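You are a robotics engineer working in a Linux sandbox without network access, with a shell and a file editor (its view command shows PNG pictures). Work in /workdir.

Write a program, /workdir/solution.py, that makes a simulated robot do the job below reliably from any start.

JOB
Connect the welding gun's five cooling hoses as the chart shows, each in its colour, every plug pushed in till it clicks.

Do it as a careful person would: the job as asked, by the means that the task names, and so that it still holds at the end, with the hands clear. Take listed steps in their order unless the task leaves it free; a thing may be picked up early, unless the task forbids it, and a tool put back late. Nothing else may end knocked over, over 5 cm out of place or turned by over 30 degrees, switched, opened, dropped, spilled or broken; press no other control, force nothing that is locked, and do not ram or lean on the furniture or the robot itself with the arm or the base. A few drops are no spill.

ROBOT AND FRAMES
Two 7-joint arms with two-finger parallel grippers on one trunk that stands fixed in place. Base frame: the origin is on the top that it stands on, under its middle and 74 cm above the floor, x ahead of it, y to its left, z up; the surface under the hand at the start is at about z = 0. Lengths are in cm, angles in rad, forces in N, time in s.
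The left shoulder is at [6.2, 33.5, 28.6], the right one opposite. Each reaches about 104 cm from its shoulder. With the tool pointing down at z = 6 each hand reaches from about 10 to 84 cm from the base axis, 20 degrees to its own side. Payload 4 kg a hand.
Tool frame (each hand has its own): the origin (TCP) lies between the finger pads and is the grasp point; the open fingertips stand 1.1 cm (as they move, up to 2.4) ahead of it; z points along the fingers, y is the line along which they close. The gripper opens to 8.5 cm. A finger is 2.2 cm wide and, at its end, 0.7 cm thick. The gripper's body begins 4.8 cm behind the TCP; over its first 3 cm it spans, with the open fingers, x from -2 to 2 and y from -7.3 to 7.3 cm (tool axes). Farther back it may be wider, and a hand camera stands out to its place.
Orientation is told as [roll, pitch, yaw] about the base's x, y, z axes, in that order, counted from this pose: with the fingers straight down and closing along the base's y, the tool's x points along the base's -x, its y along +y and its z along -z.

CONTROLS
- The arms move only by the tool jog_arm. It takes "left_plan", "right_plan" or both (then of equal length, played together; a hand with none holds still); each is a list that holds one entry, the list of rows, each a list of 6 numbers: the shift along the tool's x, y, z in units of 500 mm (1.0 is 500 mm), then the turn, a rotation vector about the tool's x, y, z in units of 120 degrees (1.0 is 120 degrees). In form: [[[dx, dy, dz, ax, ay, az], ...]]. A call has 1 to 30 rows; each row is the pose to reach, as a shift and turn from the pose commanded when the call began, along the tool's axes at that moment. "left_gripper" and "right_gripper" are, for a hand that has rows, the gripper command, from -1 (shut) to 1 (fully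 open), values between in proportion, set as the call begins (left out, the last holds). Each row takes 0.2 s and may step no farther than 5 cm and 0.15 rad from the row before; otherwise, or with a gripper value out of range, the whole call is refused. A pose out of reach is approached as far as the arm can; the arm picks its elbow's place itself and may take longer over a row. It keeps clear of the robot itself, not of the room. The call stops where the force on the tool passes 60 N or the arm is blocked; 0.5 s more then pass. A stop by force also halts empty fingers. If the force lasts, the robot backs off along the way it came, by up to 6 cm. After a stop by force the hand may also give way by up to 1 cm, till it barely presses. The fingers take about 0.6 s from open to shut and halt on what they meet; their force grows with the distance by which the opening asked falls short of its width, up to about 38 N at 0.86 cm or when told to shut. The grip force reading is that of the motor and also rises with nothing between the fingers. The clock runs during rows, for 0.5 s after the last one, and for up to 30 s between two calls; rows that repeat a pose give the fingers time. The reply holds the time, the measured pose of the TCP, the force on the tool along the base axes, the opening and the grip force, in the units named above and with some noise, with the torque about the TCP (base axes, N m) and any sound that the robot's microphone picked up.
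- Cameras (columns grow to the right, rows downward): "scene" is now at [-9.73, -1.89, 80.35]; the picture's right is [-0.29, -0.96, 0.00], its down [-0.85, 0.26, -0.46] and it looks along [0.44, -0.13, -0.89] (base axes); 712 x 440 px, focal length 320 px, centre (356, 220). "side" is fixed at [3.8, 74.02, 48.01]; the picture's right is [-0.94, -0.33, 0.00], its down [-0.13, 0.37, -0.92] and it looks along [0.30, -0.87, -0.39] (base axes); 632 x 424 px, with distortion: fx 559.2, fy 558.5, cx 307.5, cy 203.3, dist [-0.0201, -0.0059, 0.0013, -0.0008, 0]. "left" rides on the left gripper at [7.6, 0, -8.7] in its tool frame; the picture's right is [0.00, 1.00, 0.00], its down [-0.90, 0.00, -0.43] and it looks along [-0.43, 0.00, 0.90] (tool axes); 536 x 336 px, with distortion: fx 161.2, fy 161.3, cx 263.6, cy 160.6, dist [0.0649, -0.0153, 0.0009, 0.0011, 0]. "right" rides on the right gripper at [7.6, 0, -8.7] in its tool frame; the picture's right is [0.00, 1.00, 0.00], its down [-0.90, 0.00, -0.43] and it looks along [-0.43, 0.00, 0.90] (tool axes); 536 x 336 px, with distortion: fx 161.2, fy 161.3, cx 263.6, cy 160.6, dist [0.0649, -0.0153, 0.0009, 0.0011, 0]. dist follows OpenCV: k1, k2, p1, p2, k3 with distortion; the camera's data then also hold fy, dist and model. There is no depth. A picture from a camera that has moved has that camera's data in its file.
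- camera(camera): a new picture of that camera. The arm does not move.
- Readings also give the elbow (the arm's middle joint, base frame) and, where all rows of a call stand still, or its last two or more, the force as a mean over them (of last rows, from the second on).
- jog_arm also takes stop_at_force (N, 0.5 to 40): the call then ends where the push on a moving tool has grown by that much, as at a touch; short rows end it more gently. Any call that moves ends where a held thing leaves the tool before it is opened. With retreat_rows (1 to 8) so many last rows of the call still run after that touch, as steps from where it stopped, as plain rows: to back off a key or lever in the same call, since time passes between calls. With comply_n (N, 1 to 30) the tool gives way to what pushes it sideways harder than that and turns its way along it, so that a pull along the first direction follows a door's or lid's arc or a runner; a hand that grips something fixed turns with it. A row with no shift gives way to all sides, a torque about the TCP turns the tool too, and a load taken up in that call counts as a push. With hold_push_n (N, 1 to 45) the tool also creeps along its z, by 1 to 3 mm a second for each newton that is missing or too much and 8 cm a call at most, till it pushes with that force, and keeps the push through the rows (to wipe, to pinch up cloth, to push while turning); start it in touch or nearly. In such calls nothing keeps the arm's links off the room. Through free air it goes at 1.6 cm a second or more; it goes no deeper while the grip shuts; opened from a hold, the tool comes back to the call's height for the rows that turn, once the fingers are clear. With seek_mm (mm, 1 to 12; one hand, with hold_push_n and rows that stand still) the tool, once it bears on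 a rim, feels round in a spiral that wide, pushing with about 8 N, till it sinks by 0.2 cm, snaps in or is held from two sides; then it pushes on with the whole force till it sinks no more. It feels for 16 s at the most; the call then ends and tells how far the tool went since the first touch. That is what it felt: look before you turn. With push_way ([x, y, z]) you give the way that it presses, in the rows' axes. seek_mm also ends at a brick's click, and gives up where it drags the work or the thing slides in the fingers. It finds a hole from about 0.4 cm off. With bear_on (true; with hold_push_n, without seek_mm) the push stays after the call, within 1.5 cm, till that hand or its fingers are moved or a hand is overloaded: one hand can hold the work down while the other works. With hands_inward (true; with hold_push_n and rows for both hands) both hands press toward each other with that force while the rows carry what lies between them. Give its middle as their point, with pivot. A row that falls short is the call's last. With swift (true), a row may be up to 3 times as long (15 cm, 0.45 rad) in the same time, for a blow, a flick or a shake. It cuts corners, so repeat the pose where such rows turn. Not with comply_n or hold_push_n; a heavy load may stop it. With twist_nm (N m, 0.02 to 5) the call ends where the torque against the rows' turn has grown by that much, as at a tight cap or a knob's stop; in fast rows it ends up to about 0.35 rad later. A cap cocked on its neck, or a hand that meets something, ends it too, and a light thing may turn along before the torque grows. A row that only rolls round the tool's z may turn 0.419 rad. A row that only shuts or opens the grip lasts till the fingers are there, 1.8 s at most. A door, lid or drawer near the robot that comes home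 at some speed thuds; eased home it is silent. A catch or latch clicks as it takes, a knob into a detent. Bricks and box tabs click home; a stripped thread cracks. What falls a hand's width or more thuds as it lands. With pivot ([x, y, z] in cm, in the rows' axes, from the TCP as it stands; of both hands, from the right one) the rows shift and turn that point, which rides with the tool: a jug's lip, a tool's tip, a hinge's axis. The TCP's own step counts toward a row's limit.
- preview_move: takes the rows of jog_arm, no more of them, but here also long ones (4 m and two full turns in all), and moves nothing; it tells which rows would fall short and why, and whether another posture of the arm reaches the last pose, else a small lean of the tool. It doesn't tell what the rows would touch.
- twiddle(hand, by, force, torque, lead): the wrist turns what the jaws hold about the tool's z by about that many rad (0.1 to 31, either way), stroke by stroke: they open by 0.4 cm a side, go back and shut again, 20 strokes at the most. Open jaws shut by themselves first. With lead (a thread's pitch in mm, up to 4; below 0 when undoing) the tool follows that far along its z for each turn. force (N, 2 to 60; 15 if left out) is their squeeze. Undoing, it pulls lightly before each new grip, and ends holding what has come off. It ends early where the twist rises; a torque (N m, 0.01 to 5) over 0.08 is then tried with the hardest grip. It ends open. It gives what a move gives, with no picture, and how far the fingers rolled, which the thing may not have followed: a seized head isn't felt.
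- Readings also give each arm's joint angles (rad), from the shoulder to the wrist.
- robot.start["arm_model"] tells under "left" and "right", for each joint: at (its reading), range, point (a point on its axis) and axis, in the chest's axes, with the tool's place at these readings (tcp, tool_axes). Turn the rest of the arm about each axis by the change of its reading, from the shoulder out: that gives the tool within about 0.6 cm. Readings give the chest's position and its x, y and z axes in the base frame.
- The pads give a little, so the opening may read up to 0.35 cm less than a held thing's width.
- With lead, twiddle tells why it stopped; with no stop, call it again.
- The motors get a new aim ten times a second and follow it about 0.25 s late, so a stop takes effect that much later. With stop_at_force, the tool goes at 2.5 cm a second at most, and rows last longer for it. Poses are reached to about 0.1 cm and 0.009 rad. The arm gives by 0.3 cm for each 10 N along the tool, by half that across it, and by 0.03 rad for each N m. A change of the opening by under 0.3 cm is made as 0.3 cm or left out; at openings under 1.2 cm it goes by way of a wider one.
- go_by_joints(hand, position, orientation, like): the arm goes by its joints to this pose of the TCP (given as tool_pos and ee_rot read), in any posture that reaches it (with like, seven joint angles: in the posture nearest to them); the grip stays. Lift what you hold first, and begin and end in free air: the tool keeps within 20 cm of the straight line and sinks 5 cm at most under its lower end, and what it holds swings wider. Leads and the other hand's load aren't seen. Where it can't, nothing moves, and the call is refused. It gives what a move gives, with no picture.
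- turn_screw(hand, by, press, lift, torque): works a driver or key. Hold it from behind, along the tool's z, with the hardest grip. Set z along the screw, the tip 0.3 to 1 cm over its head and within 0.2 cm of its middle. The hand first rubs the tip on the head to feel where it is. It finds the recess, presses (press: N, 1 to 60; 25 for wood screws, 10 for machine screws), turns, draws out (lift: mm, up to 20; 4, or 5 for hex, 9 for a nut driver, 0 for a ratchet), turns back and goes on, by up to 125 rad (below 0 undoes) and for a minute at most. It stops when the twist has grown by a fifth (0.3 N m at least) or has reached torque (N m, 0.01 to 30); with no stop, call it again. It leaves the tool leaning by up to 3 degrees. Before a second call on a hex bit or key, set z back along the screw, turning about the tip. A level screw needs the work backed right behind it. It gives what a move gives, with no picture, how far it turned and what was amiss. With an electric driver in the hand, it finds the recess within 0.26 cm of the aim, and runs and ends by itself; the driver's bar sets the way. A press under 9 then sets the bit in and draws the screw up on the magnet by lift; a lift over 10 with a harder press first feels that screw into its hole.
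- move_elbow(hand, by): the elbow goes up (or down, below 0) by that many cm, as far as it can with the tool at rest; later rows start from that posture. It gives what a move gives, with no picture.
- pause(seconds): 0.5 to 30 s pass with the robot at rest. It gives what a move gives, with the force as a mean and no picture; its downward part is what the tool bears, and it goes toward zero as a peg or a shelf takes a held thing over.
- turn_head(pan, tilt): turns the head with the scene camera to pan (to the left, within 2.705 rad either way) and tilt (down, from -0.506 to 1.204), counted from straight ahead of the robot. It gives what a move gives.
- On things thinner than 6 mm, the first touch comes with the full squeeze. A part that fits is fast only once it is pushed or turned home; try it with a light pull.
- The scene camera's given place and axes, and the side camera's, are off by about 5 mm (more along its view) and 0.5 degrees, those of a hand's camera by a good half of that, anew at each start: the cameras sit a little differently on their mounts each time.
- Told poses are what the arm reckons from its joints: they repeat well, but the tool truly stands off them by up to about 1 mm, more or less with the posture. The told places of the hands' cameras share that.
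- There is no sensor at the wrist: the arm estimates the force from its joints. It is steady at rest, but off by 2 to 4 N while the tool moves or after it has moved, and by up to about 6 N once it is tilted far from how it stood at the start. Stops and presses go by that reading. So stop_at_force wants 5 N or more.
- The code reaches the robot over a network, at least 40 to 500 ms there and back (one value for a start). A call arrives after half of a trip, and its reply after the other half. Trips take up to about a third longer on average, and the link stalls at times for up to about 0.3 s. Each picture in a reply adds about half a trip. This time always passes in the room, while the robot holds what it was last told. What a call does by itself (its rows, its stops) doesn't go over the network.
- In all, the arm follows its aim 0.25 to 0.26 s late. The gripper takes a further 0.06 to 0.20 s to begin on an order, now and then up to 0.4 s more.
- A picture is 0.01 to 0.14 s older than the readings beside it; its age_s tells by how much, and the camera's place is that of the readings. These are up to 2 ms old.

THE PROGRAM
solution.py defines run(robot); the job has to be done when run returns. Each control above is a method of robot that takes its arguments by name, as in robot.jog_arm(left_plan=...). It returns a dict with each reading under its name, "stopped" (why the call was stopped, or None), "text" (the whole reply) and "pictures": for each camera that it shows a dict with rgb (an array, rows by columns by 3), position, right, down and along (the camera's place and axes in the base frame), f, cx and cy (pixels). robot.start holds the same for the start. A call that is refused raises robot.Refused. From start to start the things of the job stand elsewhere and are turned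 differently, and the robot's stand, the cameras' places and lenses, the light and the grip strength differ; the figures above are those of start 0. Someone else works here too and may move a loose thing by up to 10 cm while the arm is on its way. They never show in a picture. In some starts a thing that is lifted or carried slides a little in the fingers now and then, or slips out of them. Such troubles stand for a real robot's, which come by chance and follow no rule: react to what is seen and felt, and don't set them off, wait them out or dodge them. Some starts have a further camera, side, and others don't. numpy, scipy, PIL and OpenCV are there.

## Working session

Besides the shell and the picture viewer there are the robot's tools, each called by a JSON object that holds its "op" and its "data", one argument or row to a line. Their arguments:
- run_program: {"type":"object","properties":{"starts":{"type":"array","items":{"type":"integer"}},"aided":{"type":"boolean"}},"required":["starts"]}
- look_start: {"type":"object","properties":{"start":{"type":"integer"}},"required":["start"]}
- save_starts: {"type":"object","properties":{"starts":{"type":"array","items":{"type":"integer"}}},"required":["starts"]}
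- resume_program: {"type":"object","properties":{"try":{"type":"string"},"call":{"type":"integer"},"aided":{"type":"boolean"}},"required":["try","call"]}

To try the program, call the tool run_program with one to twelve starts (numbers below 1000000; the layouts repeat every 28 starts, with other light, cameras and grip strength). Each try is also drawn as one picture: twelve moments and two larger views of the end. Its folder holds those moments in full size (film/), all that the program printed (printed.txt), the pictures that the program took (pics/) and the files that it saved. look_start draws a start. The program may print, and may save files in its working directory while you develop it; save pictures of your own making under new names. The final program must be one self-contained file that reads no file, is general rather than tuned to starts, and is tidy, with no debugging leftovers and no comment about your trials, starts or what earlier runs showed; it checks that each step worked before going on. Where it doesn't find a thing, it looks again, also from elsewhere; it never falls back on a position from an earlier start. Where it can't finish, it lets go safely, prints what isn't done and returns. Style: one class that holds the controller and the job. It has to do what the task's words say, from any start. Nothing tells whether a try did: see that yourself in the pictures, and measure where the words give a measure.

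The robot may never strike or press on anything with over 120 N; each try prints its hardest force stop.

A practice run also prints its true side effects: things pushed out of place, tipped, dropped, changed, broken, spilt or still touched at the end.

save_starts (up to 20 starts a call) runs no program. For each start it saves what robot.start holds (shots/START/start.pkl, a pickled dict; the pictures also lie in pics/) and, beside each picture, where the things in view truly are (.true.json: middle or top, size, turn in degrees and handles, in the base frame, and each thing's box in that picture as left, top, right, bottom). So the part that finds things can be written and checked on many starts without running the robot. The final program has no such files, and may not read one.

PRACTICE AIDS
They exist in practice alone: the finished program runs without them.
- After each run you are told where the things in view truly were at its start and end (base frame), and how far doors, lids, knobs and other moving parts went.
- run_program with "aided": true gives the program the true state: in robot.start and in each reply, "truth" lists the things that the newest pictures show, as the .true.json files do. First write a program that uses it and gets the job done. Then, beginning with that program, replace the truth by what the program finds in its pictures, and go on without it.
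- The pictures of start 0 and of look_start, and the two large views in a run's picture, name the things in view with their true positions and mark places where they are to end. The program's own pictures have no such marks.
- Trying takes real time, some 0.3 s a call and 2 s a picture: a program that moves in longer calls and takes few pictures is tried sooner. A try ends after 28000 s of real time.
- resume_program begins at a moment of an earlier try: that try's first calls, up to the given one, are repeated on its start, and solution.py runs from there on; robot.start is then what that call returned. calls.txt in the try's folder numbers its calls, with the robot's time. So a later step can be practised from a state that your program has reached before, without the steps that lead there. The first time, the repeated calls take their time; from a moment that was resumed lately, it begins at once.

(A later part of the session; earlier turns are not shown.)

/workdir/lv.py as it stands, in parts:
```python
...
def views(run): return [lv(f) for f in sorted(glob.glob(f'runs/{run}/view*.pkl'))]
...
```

```bash
cd /workdir; cat src/30_gun.py src/40_hoses.py
```

```text
    # --------------------------------------------------------------------- gun

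    def from_gun(self, points, gun=None):
        """Points of the gun's frame in the base frame; gun is its x, y and yaw."""
        x, y, yaw = np.moveaxis(self.gun if gun is None else gun, -1, 0)
        u, v, z = np.moveaxis(np.asarray(points, float), -1, 0)
        cos, sin = np.cos(yaw), np.sin(yaw)
        return np.stack(np.broadcast_arrays(x + cos * u - sin * v, y + sin * u + cos * v, z), -1)

    def to_gun(self, points):
        return (points - [*self.gun[:2], 0]) @ Rotation.from_rotvec([0, 0, self.gun[2]]).as_matrix()

    def port(self, name):
        return self.from_gun([0.0, *PORTS[name]])

    def match_blocks(self, views, near, span):
        """The pose at which the gun's brass, green and copper blocks fit the pictures, and how well."""
        maps = []
        for view in views:
            ratios = cv2.GaussianBlur(self.chroma(view), (0, 0), 0.7)
            for low, high, colour in GUN_BLOCKS:
                like = self.likeness(ratios, colour, 0.6) * view.free
                edges = ((low[0] + 0.3, high[2]), (high[0] - 0.3, high[2]), (low[0], low[2] + 0.4))
                points = [(u, v, z) for v in np.linspace(low[1] + 0.3, high[1] - 0.3, 6) for u, z in edges]
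                maps.append((view, like, np.array(points)))
        best = np.array(near, float)
        for reach, step in ((span, (1.5, 1.5, 0.05)), ((2, 2, 0.06), (0.25, 0.25, 0.01))):
            steps = [np.arange(-a, a + b / 2, b) for a, b in zip(reach, step)]
            poses = best + np.stack(np.meshgrid(*steps), -1).reshape(-1, 1, 3)
            score = np.mean([self.sample(like, self.project(view, self.from_gun(points, poses))).mean(1)
                             for view, like, points in maps], axis=0)
            best = poses[score.argmax(), 0]
        return best, score.max()

    def find_gun(self):
        for head in (None, (-0.25, 0.95), (0.35, 0.95), (-0.8, 0.95)):
            if head:
                self.glide({hand: [np.array([40, self.shoulder[hand][1] * 1.2, 40, 0, 0, 0])] for hand in HANDS})
                self.now = self.robot.turn_head(pan=head[0], tilt=head[1])
            gun, score = self.match_blocks([self.look("scene")], (50, 10, 0), (24, 42, 0.3))
            if score > 0.5:
                self.gun = gun
                return
        raise Trouble("the welding gun was not found")

    def find_labels(self, view, slack):
        """Pixels of the white port labels that lie within slack of where they are expected."""
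        cell = 0.07
        v, z = np.meshgrid(np.arange(8, -52, -cell), np.arange(18, -1, -cell))
        pixels = self.project(view, self.from_gun(np.stack([np.full_like(v, LABEL_FROM_PORT[0]), v, z], -1)))
        white = self.sample(np.ascontiguousarray(view.rgb[..., 2]), pixels)
        seen = cv2.erode(self.sample(view.free, pixels), np.ones((37, 41))) > 0.99
        across, up = np.abs(np.meshgrid(np.arange(-19, 20) * cell, np.arange(-17, 18) * cell))
        plate = cv2.GaussianBlur(np.float32((across < 1.04) & (up < 0.9)), (0, 0), 2)
        round_letter = np.float32((across > 0.58) | (up > 0.74))
        match = cv2.matchTemplate(white, plate, cv2.TM_CCOEFF_NORMED, mask=round_letter)
        match = np.pad(np.nan_to_num(match, nan=0, posinf=0, neginf=0), ((17, 17), (19, 19))) * seen
        cells = {name: np.int32([(18 - height - LABEL_FROM_PORT[2]) / cell, (8 - side) / cell])
                 for name, (side, height) in PORTS.items()}

        def window(image, middle, half):
            return image[middle[0] - half:middle[0] + half + 1, middle[1] - half:middle[1] + half + 1]

        half = int(slack / cell)
        loose = cv2.GaussianBlur(cv2.dilate(np.clip(match, 0, 1) ** 4, np.ones((7, 7))), (0, 0), 3)
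        total = sum(window(loose, middle, half) for middle in cells.values())
        shift = np.array(np.unravel_index(total.argmax(), total.shape)) - half
        found = {}
        for name, middle in cells.items():
            near = window(match, middle + shift, 8)
            peak = middle + shift - 8 + np.unravel_index(near.argmax(), near.shape)
            top = window(match, peak, 1)
            if top.min() > 0.7 and top[1, 1] == top.max():
                lines = (top[1], top[:, 1])
                fine = [(a - c) / (2 * (a - 2 * b + c) - 1e-9) for a, b, c in lines]
                found[name] = self.sample(pixels.astype(np.float32), peak[::-1] + np.array(fine))
        return found

    def fit_gun(self, views):
        """Finds the gun's pose and how each camera sits on its hand, from the labels."""
        def misfit(state):
            parts = [state[3:] / np.tile([0.006] * 3 + [0.3] * 3, 2), (state[:3] - self.gun) / [5, 5, 0.2]]
            for view in views:
                self.place(view, state[3:].reshape(2, 6)[HANDS.index(view.camera)])
                for name, pixel in view.labels.items():
                    label = self.from_gun(np.add([0.0, *PORTS[name]], LABEL_FROM_PORT), state[:3])
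                    parts.append((self.project(view, label) - pixel) / 0.3)
            return np.concatenate(parts)

        for slack in (2.0, 0.5):
            for view in views:
                view.labels = self.find_labels(view, slack)
            fit = least_squares(misfit, np.r_[self.gun, self.mount["left"], self.mount["right"]], loss="soft_l1")
            errors = np.abs(misfit(fit.x)[15:])
            self.gun, self.mount = fit.x[:3], dict(zip(HANDS, fit.x[3:].reshape(2, 6)))
        counts = [sum(len(view.labels) for view in views if view.camera == hand) for hand in HANDS]
        return min(counts) >= 8 and np.median(errors) < 1.5

    def measure_gun(self):
        """Shows the labels to both hand cameras from several sides."""
        views = []
        for back in (16, 21, 12):
            for outlooks in (((back, 2, 25, 1.6, 0.0), (back, -45, 25, -1.6, 0.0)),
                             ((back, -22, 25, -1.6, 0.0), (back, -52, 27, -0.9, 0.25)),
                             ((back, 8, 27, 0.9, 0.25), (back, -20, 25, 1.6, 0.0))):
                views += self.look_from(outlooks)
            self.gun = self.match_blocks(views, self.gun, (4.5, 3, 0.05))[0]
            if self.fit_gun(views):
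                return
        raise Trouble("the gun's ports could not be measured")

    def look_from(self, outlooks):
        """A picture by each hand, from (distance before the gun, side, height, yaw, lean)."""
        ways = {}
        for hand, (back, side, height, yaw, lean) in zip(HANDS, outlooks):
            stance = self.looking_from(self.from_gun([-back, side, height]), self.gun[2] + yaw, lean)
            ways[hand] = self.eased(hand, [stance])
        self.glide(ways, gap=READY_GAP)
        return [self.look(hand) for hand in HANDS]

    # --------------------------------------------------------- hoses and plugs

    @staticmethod
    def unit(vectors):
        return vectors / np.linalg.norm(vectors, axis=-1, keepdims=True)

    @staticmethod
    def direction(yaw, pitch):
        return np.stack(np.broadcast_arrays(np.cos(yaw) * np.cos(pitch), np.sin(yaw) * np.cos(pitch), np.sin(pitch)), -1)

    def support(self, views, points, unseen=0.0):
        """From 0 to 1 for each colour: how well the pictures agree on a hose at each point."""
        total, seen = 0, 0
        for view in views:
            hues = self.hues_at(view, points)
            covered = np.minimum(hues[..., :3].sum(-1, keepdims=True), 1)
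            total, seen = total + 0.45 * hues[..., :3] + 0.55 * covered, seen + hues[..., 3:]
        return (total + unseen * np.maximum(2 - seen, 0)) / np.maximum(seen, 2)

    def cloud(self, views, points):
        """Those of the points that lie in a hose, and its colour's number at each."""
        misses = np.zeros(len(points))
        for view in views:
            hues = self.hues_at(view, points)
            misses += np.maximum(hues[:, 3] - 2 * hues[:, :3].sum(1), 0)
            points, misses = points[misses < 1.3], misses[misses < 1.3]
        support = self.support(views, points)
        solid = (support.max(1) > 0.6) & (self.gun_distance(points) > 0.7)
        return SimpleNamespace(points=points[solid], colours=support[solid].argmax(1))

    def plug_misfit(self, view, colour, at, axis, along, across):
        """How the picture differs from plugs at these poses, at spots along and across each one."""
        ray = at - view.origin
        distance = np.linalg.norm(ray, axis=-1, keepdims=True)
        cos = (ray * axis).sum(-1, keepdims=True) / distance
        sin = np.sqrt(np.maximum(1 - cos ** 2, 0.01))
        side = np.cross(ray, axis) / (distance * sin)
        blur = 0.5 * distance / view.focal[0]
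        cover = {}
        for part, (low, high, radius) in PLUG_PARTS.items():
            bulge = np.sqrt(np.maximum(radius ** 2 - across ** 2, 0)) * np.abs(cos) / sin
            inside = np.minimum(along - low, high - along) + bulge
            cover[part] = expit((radius - np.abs(across)) / blur) * expit(inside * sin / blur)
        nipple, sleeve, ferrule, hose = cover.values()
        own = np.where(cos < 0, (sleeve + (1 - sleeve) * (1 - ferrule) * hose) * (1 - nipple),
                       hose + (1 - hose) * (1 - ferrule) * sleeve)
        brass = np.where(cos < 0, nipple, nipple * (1 - sleeve))
        spots = at[..., None, :] + along[:, None] * axis[..., None, :] + across[:, None] * side[..., None, :]
        hues = self.hues_at(view, spots)
        seen, mine, yellow = hues[..., 3], hues[..., COLOURS.index(colour)], hues[..., COLOURS.index("yellow")]
        if colour == "yellow":
            shown, wanted = np.stack([mine, 0 * mine]), np.stack([np.minimum(own + 0.85 * brass, 1), 0 * mine])
        else:
            shown, wanted = np.stack([mine, yellow * (along > 0)]), np.stack([own, 0.85 * brass])
        foreign = np.clip(hues[..., :3].sum(-1) - shown.sum(0), 0, 1)
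        weight = seen * sin * (1 - 0.8 * foreign)
        return (shown - wanted * seen) * weight, wanted * weight

    def plug_score(self, views, colour, at, axis, step):
        """From 1 down: how well the pictures show plugs at these poses."""
        along, across = np.meshgrid(np.arange(-3.6, 3.9, 1.5 * step), np.arange(-1.2, 1.21, step))
        wrong, mass = 0, 0
        for view in views:
            misfit, wanted = self.plug_misfit(view, colour, at, axis, along.ravel(), across.ravel())
            wrong += (np.where(misfit > 0, 0.6, 1) * misfit ** 2).sum((0, -1))
            mass += (wanted ** 2).sum((0, -1))
        return 1 - wrong / (mass + 1e-6) - np.exp(-mass * step ** 2 / 0.8)

    def fit_plug(self, views, guess, step=0.3):
        """The plug that fits the pictures best near a guess."""
        along, across = np.meshgrid(np.arange(-2.9, 3.7, step), np.arange(-1.2, 1.21, step))
        start = np.r_[guess.at, np.arctan2(guess.axis[1], guess.axis[0]), np.arcsin(guess.axis[2])]

        def misfit(states):
            at, axis = states[:, :3], self.direction(states[:, 3], states[:, 4])
            parts = [self.plug_misfit(view, guess.colour, at, axis, along.ravel(), across.ravel())[0] for view in views]
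            sunk = SLEEVE_RADIUS - at[:, 2:] + SLEEVE_HALF * np.abs(axis[:, 2:])
            prior = np.hstack([(states - start) * [0.3, 0.3, 0.3, 0.3, 2.0], 4 * np.maximum(sunk, 0)])
            return np.hstack([*np.concatenate(parts) * step / 0.3, prior])

        state, nudges = start.copy(), np.diag([0.08, 0.08, 0.08, 0.04, 0.04])
        for _ in range(14):
            errors = misfit(state + np.vstack([np.zeros(5), nudges, -nudges]))
            slopes = (errors[1:6] - errors[6:]) / 2
            change = np.linalg.solve(slopes @ slopes.T + 0.02 * np.eye(5), -slopes @ errors[0])
            state += np.clip(change, -4, 4) @ nudges
            if np.abs(change).max() < 0.1:
                break
        at, axis = state[:3], self.direction(*state[3:])
        score = self.plug_score(views, guess.colour, at, axis, 0.3)
        return SimpleNamespace(colour=guess.colour, at=at, axis=axis, score=score)

    def find_plugs(self, views, cloud, colour, most):
        """The plugs of a colour: thick places in the hoses, at which a plug's shape fits."""
        number = COLOURS.index(colour)
        points = cloud.points[(cloud.colours == number) & (cloud.points[:, 2] > 0.6)]
        ring = self.direction(np.arange(8) * np.pi / 4, 0)
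        inner, outer = (self.support(views, points[:, None] + radius * ring)[..., number] for radius in (0.55, 1.5))
        thick = inner.mean(1) + np.minimum(inner, np.roll(inner, 4, 1)).min(1) - np.median(outer, 1)
        thick += self.support(views, points)[:, number]
        seeds = []
        for index in np.argsort(-thick)[:1500]:
            if len(seeds) < 20 * most and all(np.abs(points[index] - seed).max() > 0.7 for seed in seeds):
                seeds.append(points[index])
        if not seeds:
            return []
        axes = self.direction(np.arange(20) * np.pi / 10, 0)
        at, axis = np.broadcast_arrays(np.array(seeds)[:, None], axes)
        scores = self.plug_score(views, colour, at, axis, 0.6)
        guesses = [SimpleNamespace(colour=colour, at=seed, axis=axes[row.argmax()], score=row.max())
                   for seed, row in zip(seeds, scores)]
        fits = [self.fit_plug(views, guess) for guess in self.distinct(guesses, 1.0)[:3 * most + 2]]
        return self.distinct(fits, 1.4)

    @staticmethod
    def distinct(plugs, apart):
        kept = []
        for plug in sorted(plugs, key=lambda plug: -plug.score):
            if all(np.linalg.norm(plug.at - other.at) > apart for other in kept):
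                kept.append(plug)
        return kept

    def table_cloud(self, views):
        grid = np.mgrid[-self.gun[0] - 4:8:0.4, -74:17:0.4, 0.4:12.5:0.4].astype(np.float32)
        return self.cloud(views, self.from_gun(grid.reshape(3, -1).T).astype(np.float32))

    def courses(self, views, plug):
        """The likeliest courses of the hose from a plug to just short of its middle, and their costs."""
        number = COLOURS.index(plug.colour)
        count = int(HOSE_LENGTH[plug.colour] / 3)
        step = HOSE_LENGTH[plug.colour] / (2 * count + 1)
        turns = np.array(list(itertools.product((0, -0.14, 0.14, -0.3, 0.3, -0.55, 0.55), (0, -0.2, 0.2, -0.45, 0.45))))
        paths = (plug.at + FERRULE_END * plug.axis)[None, None]
        heading = np.array([[np.arctan2(-plug.axis[1], -plug.axis[0]), -np.arcsin(plug.axis[2])]])
        cost = np.zeros(1)
        for _ in range(count):
            heading = (heading[:, None] + turns).reshape(-1, 2)
            parent = np.repeat(np.arange(len(paths)), len(turns))
            stride = step * self.direction(*heading.T)
            ends = paths[parent, -1] + stride
            shown = self.support(views, np.stack([ends, ends - stride / 2]), unseen=0.5)[..., number]
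            cost = (cost[:, None] + BEND_COST * (turns ** 2).sum(1)).ravel() + 2 * ((1 - shown) ** 2).sum(0)
            cost += 8 * np.maximum(HOSE_RADIUS - ends[:, 2], 0) ** 2 + 0.01 * ends[:, 2]
            best = self.varied(cost, ends, heading[:, 0])
            paths, heading, cost = np.hstack([paths[parent[best]], ends[best, None]]), heading[best], cost[best]
        return SimpleNamespace(paths=paths, cost=cost, step=step)

    @staticmethod
    def varied(cost, ends, yaw):
        """The cheap courses to go on with, without too many that end at the same place."""
        order = np.argsort(cost)
        fine = np.floor(np.column_stack([ends / 0.45, yaw / 0.35])) @ [1e9, 1e6, 1e3, 1]
        order = order[np.sort(np.unique(fine[order], return_index=True)[1])]
        coarse = np.floor(ends[order, :2] / 2.0) @ [1e3, 1]
        grouped = np.argsort(coarse, kind="stable")
        rank = np.arange(len(order)) - np.searchsorted(coarse[grouped], coarse[grouped])
        return order[grouped][np.argsort(cost[order[grouped]] + 1.2 * rank)[:300]]

    def join(self, one, other):
        """The cost and the course of the best hose made of the half courses from two plugs."""
        gap = other.paths[None, :, -1] - one.paths[:, None, -1]
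        span = np.linalg.norm(gap, axis=-1) + 1e-6
        out, back = (self.unit(half.paths[:, -1] - half.paths[:, -2]) for half in (one, other))
        bends = 2 * (2 - (gap * (out[:, None] - back)).sum(-1) / span)
        cost = one.cost[:, None] + other.cost + BEND_COST * bends + ((span - one.step) / 0.5) ** 2
        first, second = np.unravel_index(cost.argmin(), cost.shape)
        return cost.min(), np.vstack([one.paths[first], other.paths[second, ::-1]])
```

```bash
cd /workdir; cat src/50_plan.py src/60_act.py dev1.py
```

```text
    # ---------------------------------------------------------------- planning

    @staticmethod
    def hand_balls(gap):
        """The hand as balls in the tool frame: x, y, z, radius."""
        half = gap / 2
        side = [(x, half + 0.45, z, 0.45) for x in (-0.7, 0.7) for z in (2.0, 1.2, 0.2, -0.9)]
        side += [(0, half + 1.5, -2.6, 1.5), (0, 1.5, -6.5, 2.0), (6.0, 3.5, -16.0, 2.0)]
        side += [(x, y, z, 1.1) for x in (-0.8, 0.8) for y, z in ((half / 2 + 4.0, -4.6), (half / 4 + 5.5, -7.0))]
        middle = [(0, 0, -12.5, 4.1), (0, 0, -18, 4.7), (0, 0, -25, 4.7), (8, 0, -10, 2.3), (-4.7, 0, -10.2, 2.0)]
        return np.array(side + [(x, -y, z, r) for x, y, z, r in side] + middle)

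    def balls_at(self, stances, gap):
        balls = self.hand_balls(gap)
        tcp, axes = self.pose_of(np.atleast_2d(stances))
        return tcp[:, None] + np.einsum("sij,bj->sbi", axes, balls[:, :3]), balls[:, 3]

    @staticmethod
    def box_distance(points, low, high):
        outside = np.maximum(np.subtract(low, points), points - high)
        return np.linalg.norm(np.maximum(outside, 0), axis=-1) + np.minimum(outside.max(-1), 0)

    def gun_distance(self, points):
        local = self.to_gun(points)
        return np.min([self.box_distance(local, *box[:2]) for box in GUN_BLOCKS + GUN_FITTINGS], axis=0)

    def room_distance(self, points):
        """The distance of points from the gun, the chart, the caddy and the robot's own stand."""
        return np.min([self.gun_distance(points)] + [self.box_distance(points, *box) for box in self.furniture], axis=0)

    def clearance(self, stances, gap):
        centres, radii = self.balls_at(stances, gap)
        return (self.room_distance(centres) - radii).min(1)

    @staticmethod
    def grip_depth(height, lean, roll):
        """How far the fingertips can pass a round thing at this height without touching the table."""
        corner = 1.1 * np.abs(np.sin(lean)) + 1.5 * np.abs(np.sin(roll))
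        return np.minimum((height - 0.1 - corner) / (np.cos(lean) * np.cos(roll)), 0.7)

    def grip_stances(self, hand, at, yaw, leans, rolls):
        """Stances that pinch a point of a plug or hose, for all these leans and rolls."""
        arm = at - self.shoulder[hand]
        facing = np.arctan2(arm[1], arm[0])
        stances = np.array([[*at, facing + self.wrap(yaw - facing), lean, roll] for lean in leans for roll in rolls])
        depth = self.grip_depth(at[2], stances[:, 4], stances[:, 5])
        stances[:, :3] += depth[:, None] * self.pose_of(stances)[1][..., 2]
        return stances, depth

    def port_stance(self, name, grip, roll, short):
        """The stance that holds a plug on the axis of a port, that much short of its seat."""
        stance = np.array([0, 0, 0, self.gun[2], grip.lean, roll])
        tcp, axes = self.pose_of(stance)
        stance[:3] = self.from_gun([-SLEEVE_HALF - short, *PORTS[name]]) - tcp - axes @ grip.middle
        return stance

    def port_roll(self, hand, name, grip):
        """The best roll of the hand at a port and its cost, which is infinite if none will do."""
        rolls = np.linspace(-0.5, 0.5, 11)
        stances = np.array([self.port_stance(name, grip, roll, short) for short in (0, 4) for roll in rolls])
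        centres, radii = self.balls_at(stances, READY_GAP)
        room = (self.room_distance(centres) - radii).min(1)
        for other in self.plugged:
            stub = self.from_gun([(-back, *PORTS[other]) for back in range(7)])
            apart = np.linalg.norm(centres[:, :, None] - stub, axis=-1).min(2) - radii - SLEEVE_RADIUS
            room = np.minimum(room, apart.min(1))
        room, reach = room.reshape(2, -1).min(0), self.reach_margin(hand, stances).reshape(2, -1).min(0)
        cost = 4 * np.abs(rolls) + 0.4 * np.maximum(5 - reach, 0) + 3 * np.maximum(0.7 - room, 0)
        cost[(room < 0.1) | (reach < 0.5)] = np.inf
        return rolls[cost.argmin()], cost.min()

    def grip_of(self, stance, plug):
        """How a plug sits in a hand at this stance: its middle in the tool frame and the hand's lean on it."""
        tcp, axes = self.pose_of(stance)
        middle, axis = (plug.at - tcp) @ axes, plug.axis @ axes
        return SimpleNamespace(middle=middle * [1, 0, 1], lean=np.arctan2(axis[2], axis[0]))

    def plan_connection(self, plug, name, hands=HANDS):
        """The cheapest way to take a plug and bring it to a port, or None."""
        best = None
        for hand, lean in itertools.product(hands, (0.15, 0.3, 0.45, 0.6)):
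            yaw = np.arctan2(plug.axis[1], plug.axis[0])
            stances, depth = self.grip_stances(hand, plug.at, yaw, [lean], np.linspace(-0.24, 0.24, 5))
            raised = stances + [0, 0, 8, 0, 0, 0]
            reach = np.minimum(self.reach_margin(hand, stances), self.reach_margin(hand, raised))
            room = np.minimum(self.clearance(stances, READY_GAP), self.clearance(raised, READY_GAP))
            cost = 5 * np.abs(stances[:, 5]) + 4 * abs(lean - 0.33) + 0.4 * np.maximum(5 - reach, 0)
            cost += 2 * np.maximum(1.2 - room, 0)
            cost[(depth < 0.05) | (reach < 0.5) | (room < 0.35)] = np.inf
            stance = stances[cost.argmin()]
            total = cost.min()
            if total < np.inf:
                total += self.port_roll(hand, name, self.grip_of(stance, plug))[1]
            if total < (best.cost if best else np.inf):
                best = SimpleNamespace(hand=hand, stance=stance, plug=plug, port=name, cost=total)
        return best

    # ----------------------------------------------------------------- actions

    def parked(self, hand):
        return np.array([30.0, 30.0 if hand == "left" else -44.0, 48.0, 0.0, 0.0, 0.0])

    def hover(self, hand, stance):
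        """Parks the other hand and brings this one over a stance."""
        other = HANDS[hand == "left"]
        here = self.stance(hand)
        over = stance + [0, 0, 9, 0, 0, 0]
        high = np.r_[over[:2], max(over[2], 17.0), over[3:]]
        self.glide({other: self.eased(other, [self.parked(other)])})
        return self.glide({hand: self.eased(hand, [np.r_[here[:2], max(here[2], 17.0), here[3:]], high, over])}, gap=READY_GAP)

    def route(self, hand, name, grip, roll):
        """The way of a lifted plug to the front of its port, round the loops that are there already."""
        here = self.stance(hand)
        back, side, _ = self.to_gun(here[:3]) * [-1, 1, 1]
        goal = self.port_stance(name, grip, roll, 2.0)
        port_side, height = PORTS[name]
        crossed = [other for other in self.plugged if (PORTS[other][0] - side) * (PORTS[other][0] - port_side) < 0]
        out = 22.0 if crossed else 12.0
        turn = self.gun[2] - here[3]
        way = [np.r_[self.from_gun([-max(back, out), side, max(here[2], 6.0)]), here[3] + 0.3 * turn, grip.lean, 0],
               np.r_[self.from_gun([-out, port_side, height + 5]), goal[3:]],
               np.r_[self.from_gun([-7.0, port_side, height + 4]), goal[3:]]]
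        return self.eased(hand, way) + [self.port_stance(name, grip, roll, 3.0)]

    def short_of_seat(self, hand, grip):
        tcp, axes = self.pose(hand)
        return SEAT - self.to_gun(tcp + axes @ grip.middle)[0]

    def push_in(self, hand, grip):
        """Pushes the held plug along its port till it clicks, then takes the push off."""
        inward = self.pose(hand)[1].T @ [np.cos(self.gun[2]), np.sin(self.gun[2]), 0]
        aim, sounds = self.short_of_seat(hand, grip), []

        def command(short):
            nonlocal aim
            count = int(abs(aim - short) / 0.3) + 1
            rows = [np.r_[inward * (aim - short) * k / count, 0, 0, 0] for k in range(1, count + 1)]
            sounds.append(self.jog({hand: rows}).get("heard", ""))
            aim = self.short_of_seat(hand, grip) if self.now["stopped"] else short

        command(-0.1)
        if self.short_of_seat(hand, grip) > 1.0:
            command(1.7)
            sounds.append(self.jog({hand: np.zeros((5, 6))}, hold_push_n=15, seek_mm=5,
                                   push_way=inward.tolist()).get("heard", ""))
            aim = self.short_of_seat(hand, grip)
        for beyond in (0.9, 1.3, 1.7, 2.1):
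            if "snap" not in str(sounds) and self.short_of_seat(hand, grip) < 1.0:
                command(-beyond)
        command(self.short_of_seat(hand, grip) - 0.1)
        return "snap" in str(sounds) and "pop" not in str(sounds)

    def connect(self, plan):
        hand, name = plan.hand, plan.port
        self.hover(hand, plan.stance)
        self.glide({hand: [plan.stance + [0, 0, 2, 0, 0, 0]]})
        self.glide({hand: [plan.stance]}, step=1.0)
        stance = self.stance(hand)
        self.set_gap(hand, 0)
        grip = self.grip_of(stance, plan.plug)
        self.glide({hand: [stance + [0, 0, 3, 0, 0, 0]]}, step=1.5)
        self.look(hand)
        roll = self.port_roll(hand, name, grip)[0]
        self.glide({hand: self.route(hand, name, grip, roll)}, step=3.0)
        self.look(hand)
        self.glide({hand: [self.port_stance(name, grip, roll, 1.9)]}, step=0.6)
        if self.push_in(hand, grip):
            self.plugged[name] = plan.plug.colour
        self.set_gap(hand, READY_GAP)
        here = self.stance(hand)
        self.glide({hand: self.eased(hand, [here + [-1, 0, 3, 0, 0, 0], np.r_[here[0] - 4, here[1], 18, here[3:]]])}, step=3)
        return name in self.plugged

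import pickle, time
class Dev(HoseJob):
    npic=0; nsurvey=0
    def jog(self, rows, gaps=None, **o):
        r=super().jog(rows,gaps,**o)
        extra=[l for l in r['text'].split('\n') if not l.startswith(('left_','right_','chest','head','time_s','left joints','right joints'))]
        for h in rows:
            print(f"  {r['time_s']:.1f} {h[0]} n={len(rows[h])} st",np.round(self.stance(h),2).tolist(),'F',r[h+'_wrist_force'],'gap',r[h+'_finger_gap'],'q',np.round(r[h+'_joint angles'],1).tolist(),'el',round(r[h+'_elbow'][1]),{k:v for k,v in o.items() if k!='push_way'} or '',*extra,file=LOG)
        if extra and extra!=['heard: snap']: print(r['time_s'],str(extra)[:150])
        return r
    def look(self,camera):
        orig=self.robot.camera; box={}
        def cam(camera):
            box['r']=orig(camera=camera); return box['r']
        real=self.robot
        self.robot=SimpleNamespace(camera=cam)
        try: v=super().look(camera)
        finally: self.robot=real
        v.truth=box['r'].get('truth'); v.time=self.now['time_s']; v.n=self.npic; self.npic+=1
        if camera in HANDS: v.gap=self.gap(camera)
        d={k:x for k,x in vars(v).items() if k not in('rgb','free')}; d['rgb']=v.rgb.astype(np.uint8); d['gun']=self.gun; d['plugged']=dict(self.plugged); d['tag']=getattr(self,'tag','')
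        d['rgb']=cv2.imencode('.png',d['rgb'])[1]
        pickle.dump(d,open(f'view{v.n:03d}.pkl','wb'))
        return v
    def survey_views(self):
        views=[]
        self.tag=f'survey{self.nsurvey}'; self.nsurvey+=1
        for o in (((5,0,33,0,-0.15),(5,-44,33,0,-0.15)),((22,6,33,1.57,-0.1),(25,-30,33,-1.57,0.1)),((25,-14,33,1.57,0.1),(24,-52,33,-1.57,-0.1))):
            views+=self.look_from(o)
        self.tag=''
        return views
    def true_plugs(self,views):
        hoses={}
        for v in views:
            T=v.truth['things'] if isinstance(v.truth,dict) else v.truth
            for t in T:
                hoses[(t['name'],tuple(np.round(t['centre'],0)))]=t
        T=list(hoses.values()); plugs=[]
        for t in T:
            if 'hose plug' in t['name']:
                col=t['name'].split()[0]; c=np.array(t['centre'])
                if any(np.linalg.norm(p.centre-c)<0.5 for p in plugs): continue
                best=min(((abs(np.linalg.norm(np.array(k)-c)-2.4),i,np.array(k)) for i,h in enumerate(T) if h['name']==col+' cooling hose' for k in h['corners']),key=lambda x:x[0])
                a=c-best[2]; a/=np.linalg.norm(a)
                plugs.append(SimpleNamespace(colour=col,centre=c,at=c-0.3*a,axis=a,hose=best[1],res=best[0],t=t))
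        return plugs
    def run(self):
        self.furniture=[((-6,-5.5,0),(9,5.5,14)),((1,28,0),(11,38,35)),((1,-38,0),(11,-28,35))]
        self.find_gun(); print('coarse',self.gun)
        self.measure_gun(); print('gun',self.gun.round(3),{h:m.round(3).tolist() for h,m in self.mount.items()})
        for col,a,b in CHART:
            mate=None
            for name in (a,b):
                views=self.survey_views(); self.look('scene')
                plugs=self.true_plugs(views)
                for p in plugs: p.port=next((n for n in self.plugged if np.linalg.norm(self.port(n)-p.at)<2.5),None)
                free=[p for p in plugs if p.colour==col and not p.port]
                print(name,[(p.colour[0],p.hose,p.centre.tolist(),round(float(np.arctan2(p.axis[1],p.axis[0])),2)) for p in plugs if not p.port],file=LOG)
                if name==a:
                    free=[p for p in free if any(q.hose==p.hose and q.at[1]<p.at[1] for q in free)]
                    free.sort(key=lambda p:-p.at[0])
                else:
                    h=[p.hose for p in plugs if p.port==a]
                    free=[p for p in free if p.hose in h]
                plans=[x for x in (self.plan_connection(p,name) for p in free) if x]
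                if not plans: print('NO PLAN',name); break
                plan=plans[0]; print('plan',name,plan.hand,plan.stance.round(2),round(plan.cost,1))
                self.tag='connect'+name
                ok=self.connect(plan); print('ok',ok,self.now['time_s'])
                if not ok: break
        self.survey_views(); self.look('scene')
LOG=open('log.txt','w')
def run(robot):
    try: Dev(robot).run()
    finally: LOG.flush()
```

```bash
cd /workdir; cat off.py lv.py t_det.py t_tr.py t_draw.py inhand.py show.py mont.py; ls runs/009_start0 | head -30; ls shots v
```

```text
import glob,sys
from lv import *
src=''.join(open(f).read() for f in sorted(glob.glob('src/*.py')))
G={}; exec(compile(src,'all','exec'),G); globals().update({k:v for k,v in G.items() if not k.startswith('__')})
import pickle
class FakeRobot: start=pickle.load(open('shots/0/start.pkl','rb'))
def job(): return HoseJob(FakeRobot())
def prep(J,v):
    v.free=np.ones(v.rgb.shape[:2],np.float32)
    if v.camera in HANDS:
        o,a=v.origin,v.axes; J.place(v,np.zeros(6)); J.hide_fingers(v,v.gap/2); v.origin,v.axes=o,a
    return v
def true_plugs(views):
    H={}
    for v in views:
        for t in v.things: H[(t['name'],tuple(np.round(t['centre'],0)))]=t
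    T=list(H.values()); plugs=[]
    for t in T:
        if 'hose plug' in t['name']:
            col=t['name'].split()[0]; c=np.array(t['centre'])
            if any(np.linalg.norm(p.centre-c)<0.5 for p in plugs): continue
            ks=[(abs(np.linalg.norm(np.array(k)-c)-2.4),i,np.array(k)) for i,h in enumerate(T) if h['name']==col+' cooling hose' for k in h['corners']]
            if not ks: continue
            best=min(ks,key=lambda x:x[0])
            a=c-best[2]; a/=np.linalg.norm(a)
            plugs.append(SimpleNamespace(colour=col,centre=c,at=c-0.4*a,axis=a,hose=best[1],res=best[0],t=t))
    return plugs
import pickle, glob, cv2, numpy as np
from types import SimpleNamespace
def lv(f):
    d=pickle.load(open(f,'rb')); d['rgb']=cv2.imdecode(d['rgb'],1).astype(np.float32); v=SimpleNamespace(**d); v.file=f
    v.things=(v.truth['things'] if isinstance(v.truth,dict) else v.truth) if v.truth else []
    return v
def views(run): return [lv(f) for f in sorted(glob.glob(f'runs/{run}/view*.pkl'))]
def save(v,f,scale=1,flip=True):
    im=v.rgb[...,::-1].astype(np.uint8)
    if flip and v.camera in('left','right'): pass
    cv2.imwrite(f,cv2.resize(im,None,fx=scale,fy=scale,interpolation=cv2.INTER_CUBIC))
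from off import *
import time
def surveys(run):
    S={}
    for v in views(run):
        if v.tag.startswith('survey'): S.setdefault(v.tag,[]).append(v)
    return S
if __name__=='__main__':
  for run in sys.argv[1:]:
    J=job(); only=None
    if ':' in run: run,only=run.split(':')
    for tag,V in surveys(run).items():
        if only and tag!='survey'+only: continue
        J.gun=V[0].gun+[0.05,0,0]; [prep(J,v) for v in V]
        t0=time.time(); C=J.table_cloud(V); t1=time.time(); T=true_plugs(V); out=[]
        for col,n in (('red',4),('blue',4),('yellow',2)):
            F=J.find_plugs(V,C,col,n); used=set()
            for t in T:
                if t.colour!=col: continue
                m=[(np.linalg.norm(f.at-t.at),i) for i,f in enumerate(F) if np.linalg.norm(f.at-t.at)<1 and f.axis@t.axis>0.9]
                seated=abs(t.at[0]-J.gun[0]+1.4)<1 and t.at[2]>3
                if m: d,i=min(m); used.add(i); out.append('' if seated else '%s%.2f/%.2f'%(col[0],F[i].score,d))
                else: out.append('' if seated else 'MISS %s%s'%(col[0],t.at.round(1)))
            out+=['FP%s%.2f%s'%(col[0],f.score,f.at.round(0).astype(int)) for i,f in enumerate(F) if i not in used and f.score>0.6]
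        print(run,tag,len(C.points),'%.1f %.1f'%(t1-t0,time.time()-t1),*[o for o in out if o])
from t_det import *
for run in sys.argv[1:]:
    J=job(); only=None
    if ':' in run: run,only=run.split(':')
    for tag,V in surveys(run).items():
        if only and tag!='survey'+only: continue
        J.gun=V[0].gun+[0.05,0,0]; [prep(J,v) for v in V]; T=true_plugs(V); t0=time.time(); out=[]
        for col in ('red','blue'):
            P=[t for t in T if t.colour==col]
            if len(P)!=4: continue
            H=[J.courses(V,p) for p in P]; R=[]
            for a,b,c,d in ((0,1,2,3),(0,2,1,3),(0,3,1,2)):
                R.append((P[a].hose!=P[b].hose,J.join(H[a],H[b])[0],J.join(H[c],H[d])[0]))
            R.sort(key=lambda r:(r[0],r[1]+r[2])); m=R[1][1]+R[1][2]-R[0][1]-R[0][2]
            out.append('%s %.1f+%.1f / %.0f+%.0f %s'%(col[0],*R[0][1:],*R[1][1:],'WRONG' if m<0 else 'weak' if m<8 else ''))
        print(run,tag,'%.1f'%(time.time()-t0),*out)
from t_det import *
run,n,col=sys.argv[1:4]
J=job(); V=surveys(run)['survey'+n]; J.gun=V[0].gun+[0.05,0,0]; [prep(J,v) for v in V]; T=true_plugs(V)
S=1.4; ims=[cv2.resize(v.rgb[...,::-1].astype(np.uint8),None,fx=S,fy=S,interpolation=cv2.INTER_CUBIC) for v in V]
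for k,p in enumerate([t for t in T if t.colour==col]):
    paths,cost=J.courses(V,p,HOSE_LENGTH[col]); print(k,p.hose,p.at.round(1),cost[0].round(1),paths[0,::3].round(1).tolist())
    for im,v in zip(ims,V):
        c=[(0,255,0),(255,255,255),(0,255,255),(255,0,255)][k]
        for q in (J.project(v,paths[0])+0.5)*S-0.5: cv2.circle(im,tuple(np.round(q).astype(int).tolist()),1,c,-1)
        cv2.putText(im,str(k),tuple((J.project(v,p.at)*S).astype(int).tolist()),0,0.6,c,2)
ims=[im[:330] for im in ims]
cv2.imwrite('v/a.png',np.vstack([np.hstack(ims[i:i+2]) for i in range(0,len(ims),2)]))
import sys; from lv import *
for run in sys.argv[1:]:
  for v in views(run):
    if not v.tag.startswith('connect'): continue
    P=[t for t in v.things if 'plug' in t['name']]
    t=min(P,key=lambda t:np.linalg.norm(np.array(t['centre'])-v.tcp-2*v.tool[:,2]))
    c=np.array(t['centre']); col=t['name'].split()[0]
    ks=[np.array(k) for h in v.things if h['name']==col+' cooling hose' for k in h['corners']]
    k=min(ks,key=lambda k:abs(np.linalg.norm(k-c)-2.4)); a=(c-k)/np.linalg.norm(c-k)
    al=a@v.tool
    print(run,v.n,v.tag,v.camera,'gap',v.gap,'mid',((c-0.3*a-v.tcp)@v.tool).round(2),'lean %.2f yaw %.2f'%(np.arctan2(al[2],al[0]),al[1]),{k:x for k,x in t.items() if k not in('name','centre','box')})
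import sys; from lv import *
# show.py out cols scale run n n n ...
out,cols,scale,run=sys.argv[1],int(sys.argv[2]),float(sys.argv[3]),sys.argv[4]
ims=[]
for n in sys.argv[5:]:
    if ':' in n: run,n=n.split(':')
    v=lv(f'runs/{run}/view{int(n):03d}.pkl')
    im=cv2.resize(v.rgb[...,::-1].astype(np.uint8),None,fx=scale,fy=scale,interpolation=cv2.INTER_CUBIC)
    cv2.putText(im,f'{n} {v.camera} {v.tag}',(4,14),0,0.5,(0,255,0),1); ims.append(im)
H=max(i.shape[0] for i in ims);W=max(i.shape[1] for i in ims)
M=np.zeros(((len(ims)+cols-1)//cols*H,cols*W,3),np.uint8)
for k,i in enumerate(ims): M[k//cols*H:k//cols*H+i.shape[0],k%cols*W:k%cols*W+i.shape[1]]=i
cv2.imwrite(out,M)
import sys, cv2, numpy as np
out,cols,scale=sys.argv[1],int(sys.argv[2]),float(sys.argv[3])
ims=[]
for f in sys.argv[4:]:
    im=cv2.imread(f)
    if 'left' in f.split('/')[-1] or 'right' in f.split('/')[-1]: im=im[::-1,::-1].copy()
    im=cv2.resize(im,None,fx=scale,fy=scale,interpolation=cv2.INTER_CUBIC if scale>1 else cv2.INTER_AREA)
    cv2.putText(im,f.split('/')[-1][:-4],(4,14),0,0.5,(0,255,0),1)
    ims.append(im)
H=max(i.shape[0] for i in ims);W=max(i.shape[1] for i in ims)
rows=(len(ims)+cols-1)//cols
M=np.zeros((rows*H,cols*W,3),np.uint8)
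for k,i in enumerate(ims): M[k//cols*H:k//cols*H+i.shape[0],k%cols*W:k%cols*W+i.shape[1]]=i
cv2.imwrite(out,M)
calls.txt
film
film.png
log.txt
pics
printed.txt
solution.py
view000.pkl
view001.pkl
view002.pkl
view003.pkl
view004.pkl
view005.pkl
view006.pkl
view007.pkl
view008.pkl
view009.pkl
view010.pkl
view011.pkl
view012.pkl
view013.pkl
view014.pkl
view015.pkl
view016.pkl
view017.pkl
view018.pkl
view019.pkl
view020.pkl
view021.pkl
view022.pkl
shots:
0
1
10
11
12
13
2
3
4
5
6
7
8
9

v:
a.png
b.png
s0.png
scene0.png
scene1.png
side0.png
side1.png
```

View /workdir/start0/pics/000_scene.png

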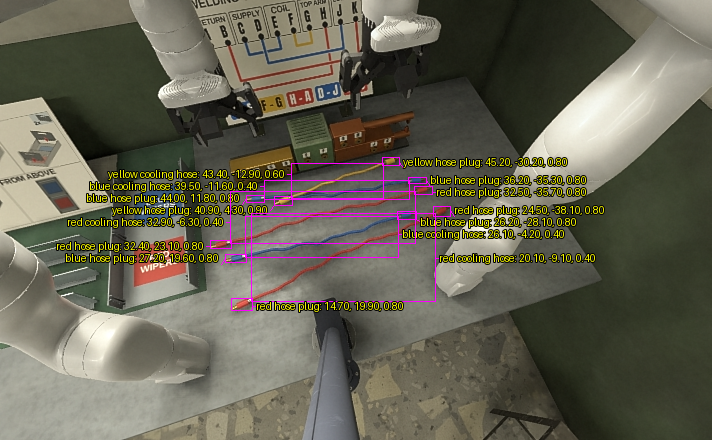

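```bash
cd /workdir; ls shots/1 shots/1/pics; python - <<'E'
import cv2,numpy as np,glob
ims=[]
for s in range(14):
    f=sorted(glob.glob(f'shots/{s}/pics/*scene.png'))[0]
    im=cv2.imread(f)[60:360,130:560].copy()
    cv2.putText(im,str(s),(4,24),0,0.9,(0,255,0),2); ims.append(im)
ims+= [0*ims[0]]*2
cv2.imwrite('v/a.png',np.vstack([np.hstack(ims[i:i+4]) for i in range(0,16,4)]))
E
python - <<'E'
import sys; sys.path.insert(0,'/workdir')
import os; os.chdir('/workdir')
from lv import *
for v in views('009_start3'): print(v.n,v.camera,v.tag,end=' | ')
E
```

```text
shots/1:
pics
start.pkl

shots/1/pics:
000_left.json
000_left.png
000_left.true.json
000_right.json
000_right.png
000_right.true.json
000_scene.json
000_scene.png
000_scene.true.json
000_side.json
000_side.png
000_side.true.json
0 scene  | 1 left  | 2 right  | 3 left  | 4 right  | 5 left  | 6 right  | 7 left survey0 | 8 right survey0 | 9 left survey0 | 10 right survey0 | 11 left survey0 | 12 right survey0 | 13 scene  | 14 left connectF | 15 left connectF | 16 left survey1 | 17 right survey1 | 18 left survey1 | 19 right survey1 | 20 left survey1 | 21 right survey1 | 22 scene  | 23 left connectG | 24 left connectG | 25 left survey2 | 26 right survey2 | 27 left survey2 | 28 right survey2 | 29 left survey2 | 30 right survey2 | 31 scene  | 32 left connectC | 33 left connectC | 34 left survey3 | 35 right survey3 | 36 left survey3 | 37 right survey3 | 38 left survey3 | 39 right survey3 | 40 scene  | 41 left connectE | 42 left connectE | 43 left survey4 | 44 right survey4 | 45 left survey4 | 46 right survey4 | 47 left survey4 | 48 right survey4 | 49 scene  | 50 right connectD | 51 right connectD | 
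```

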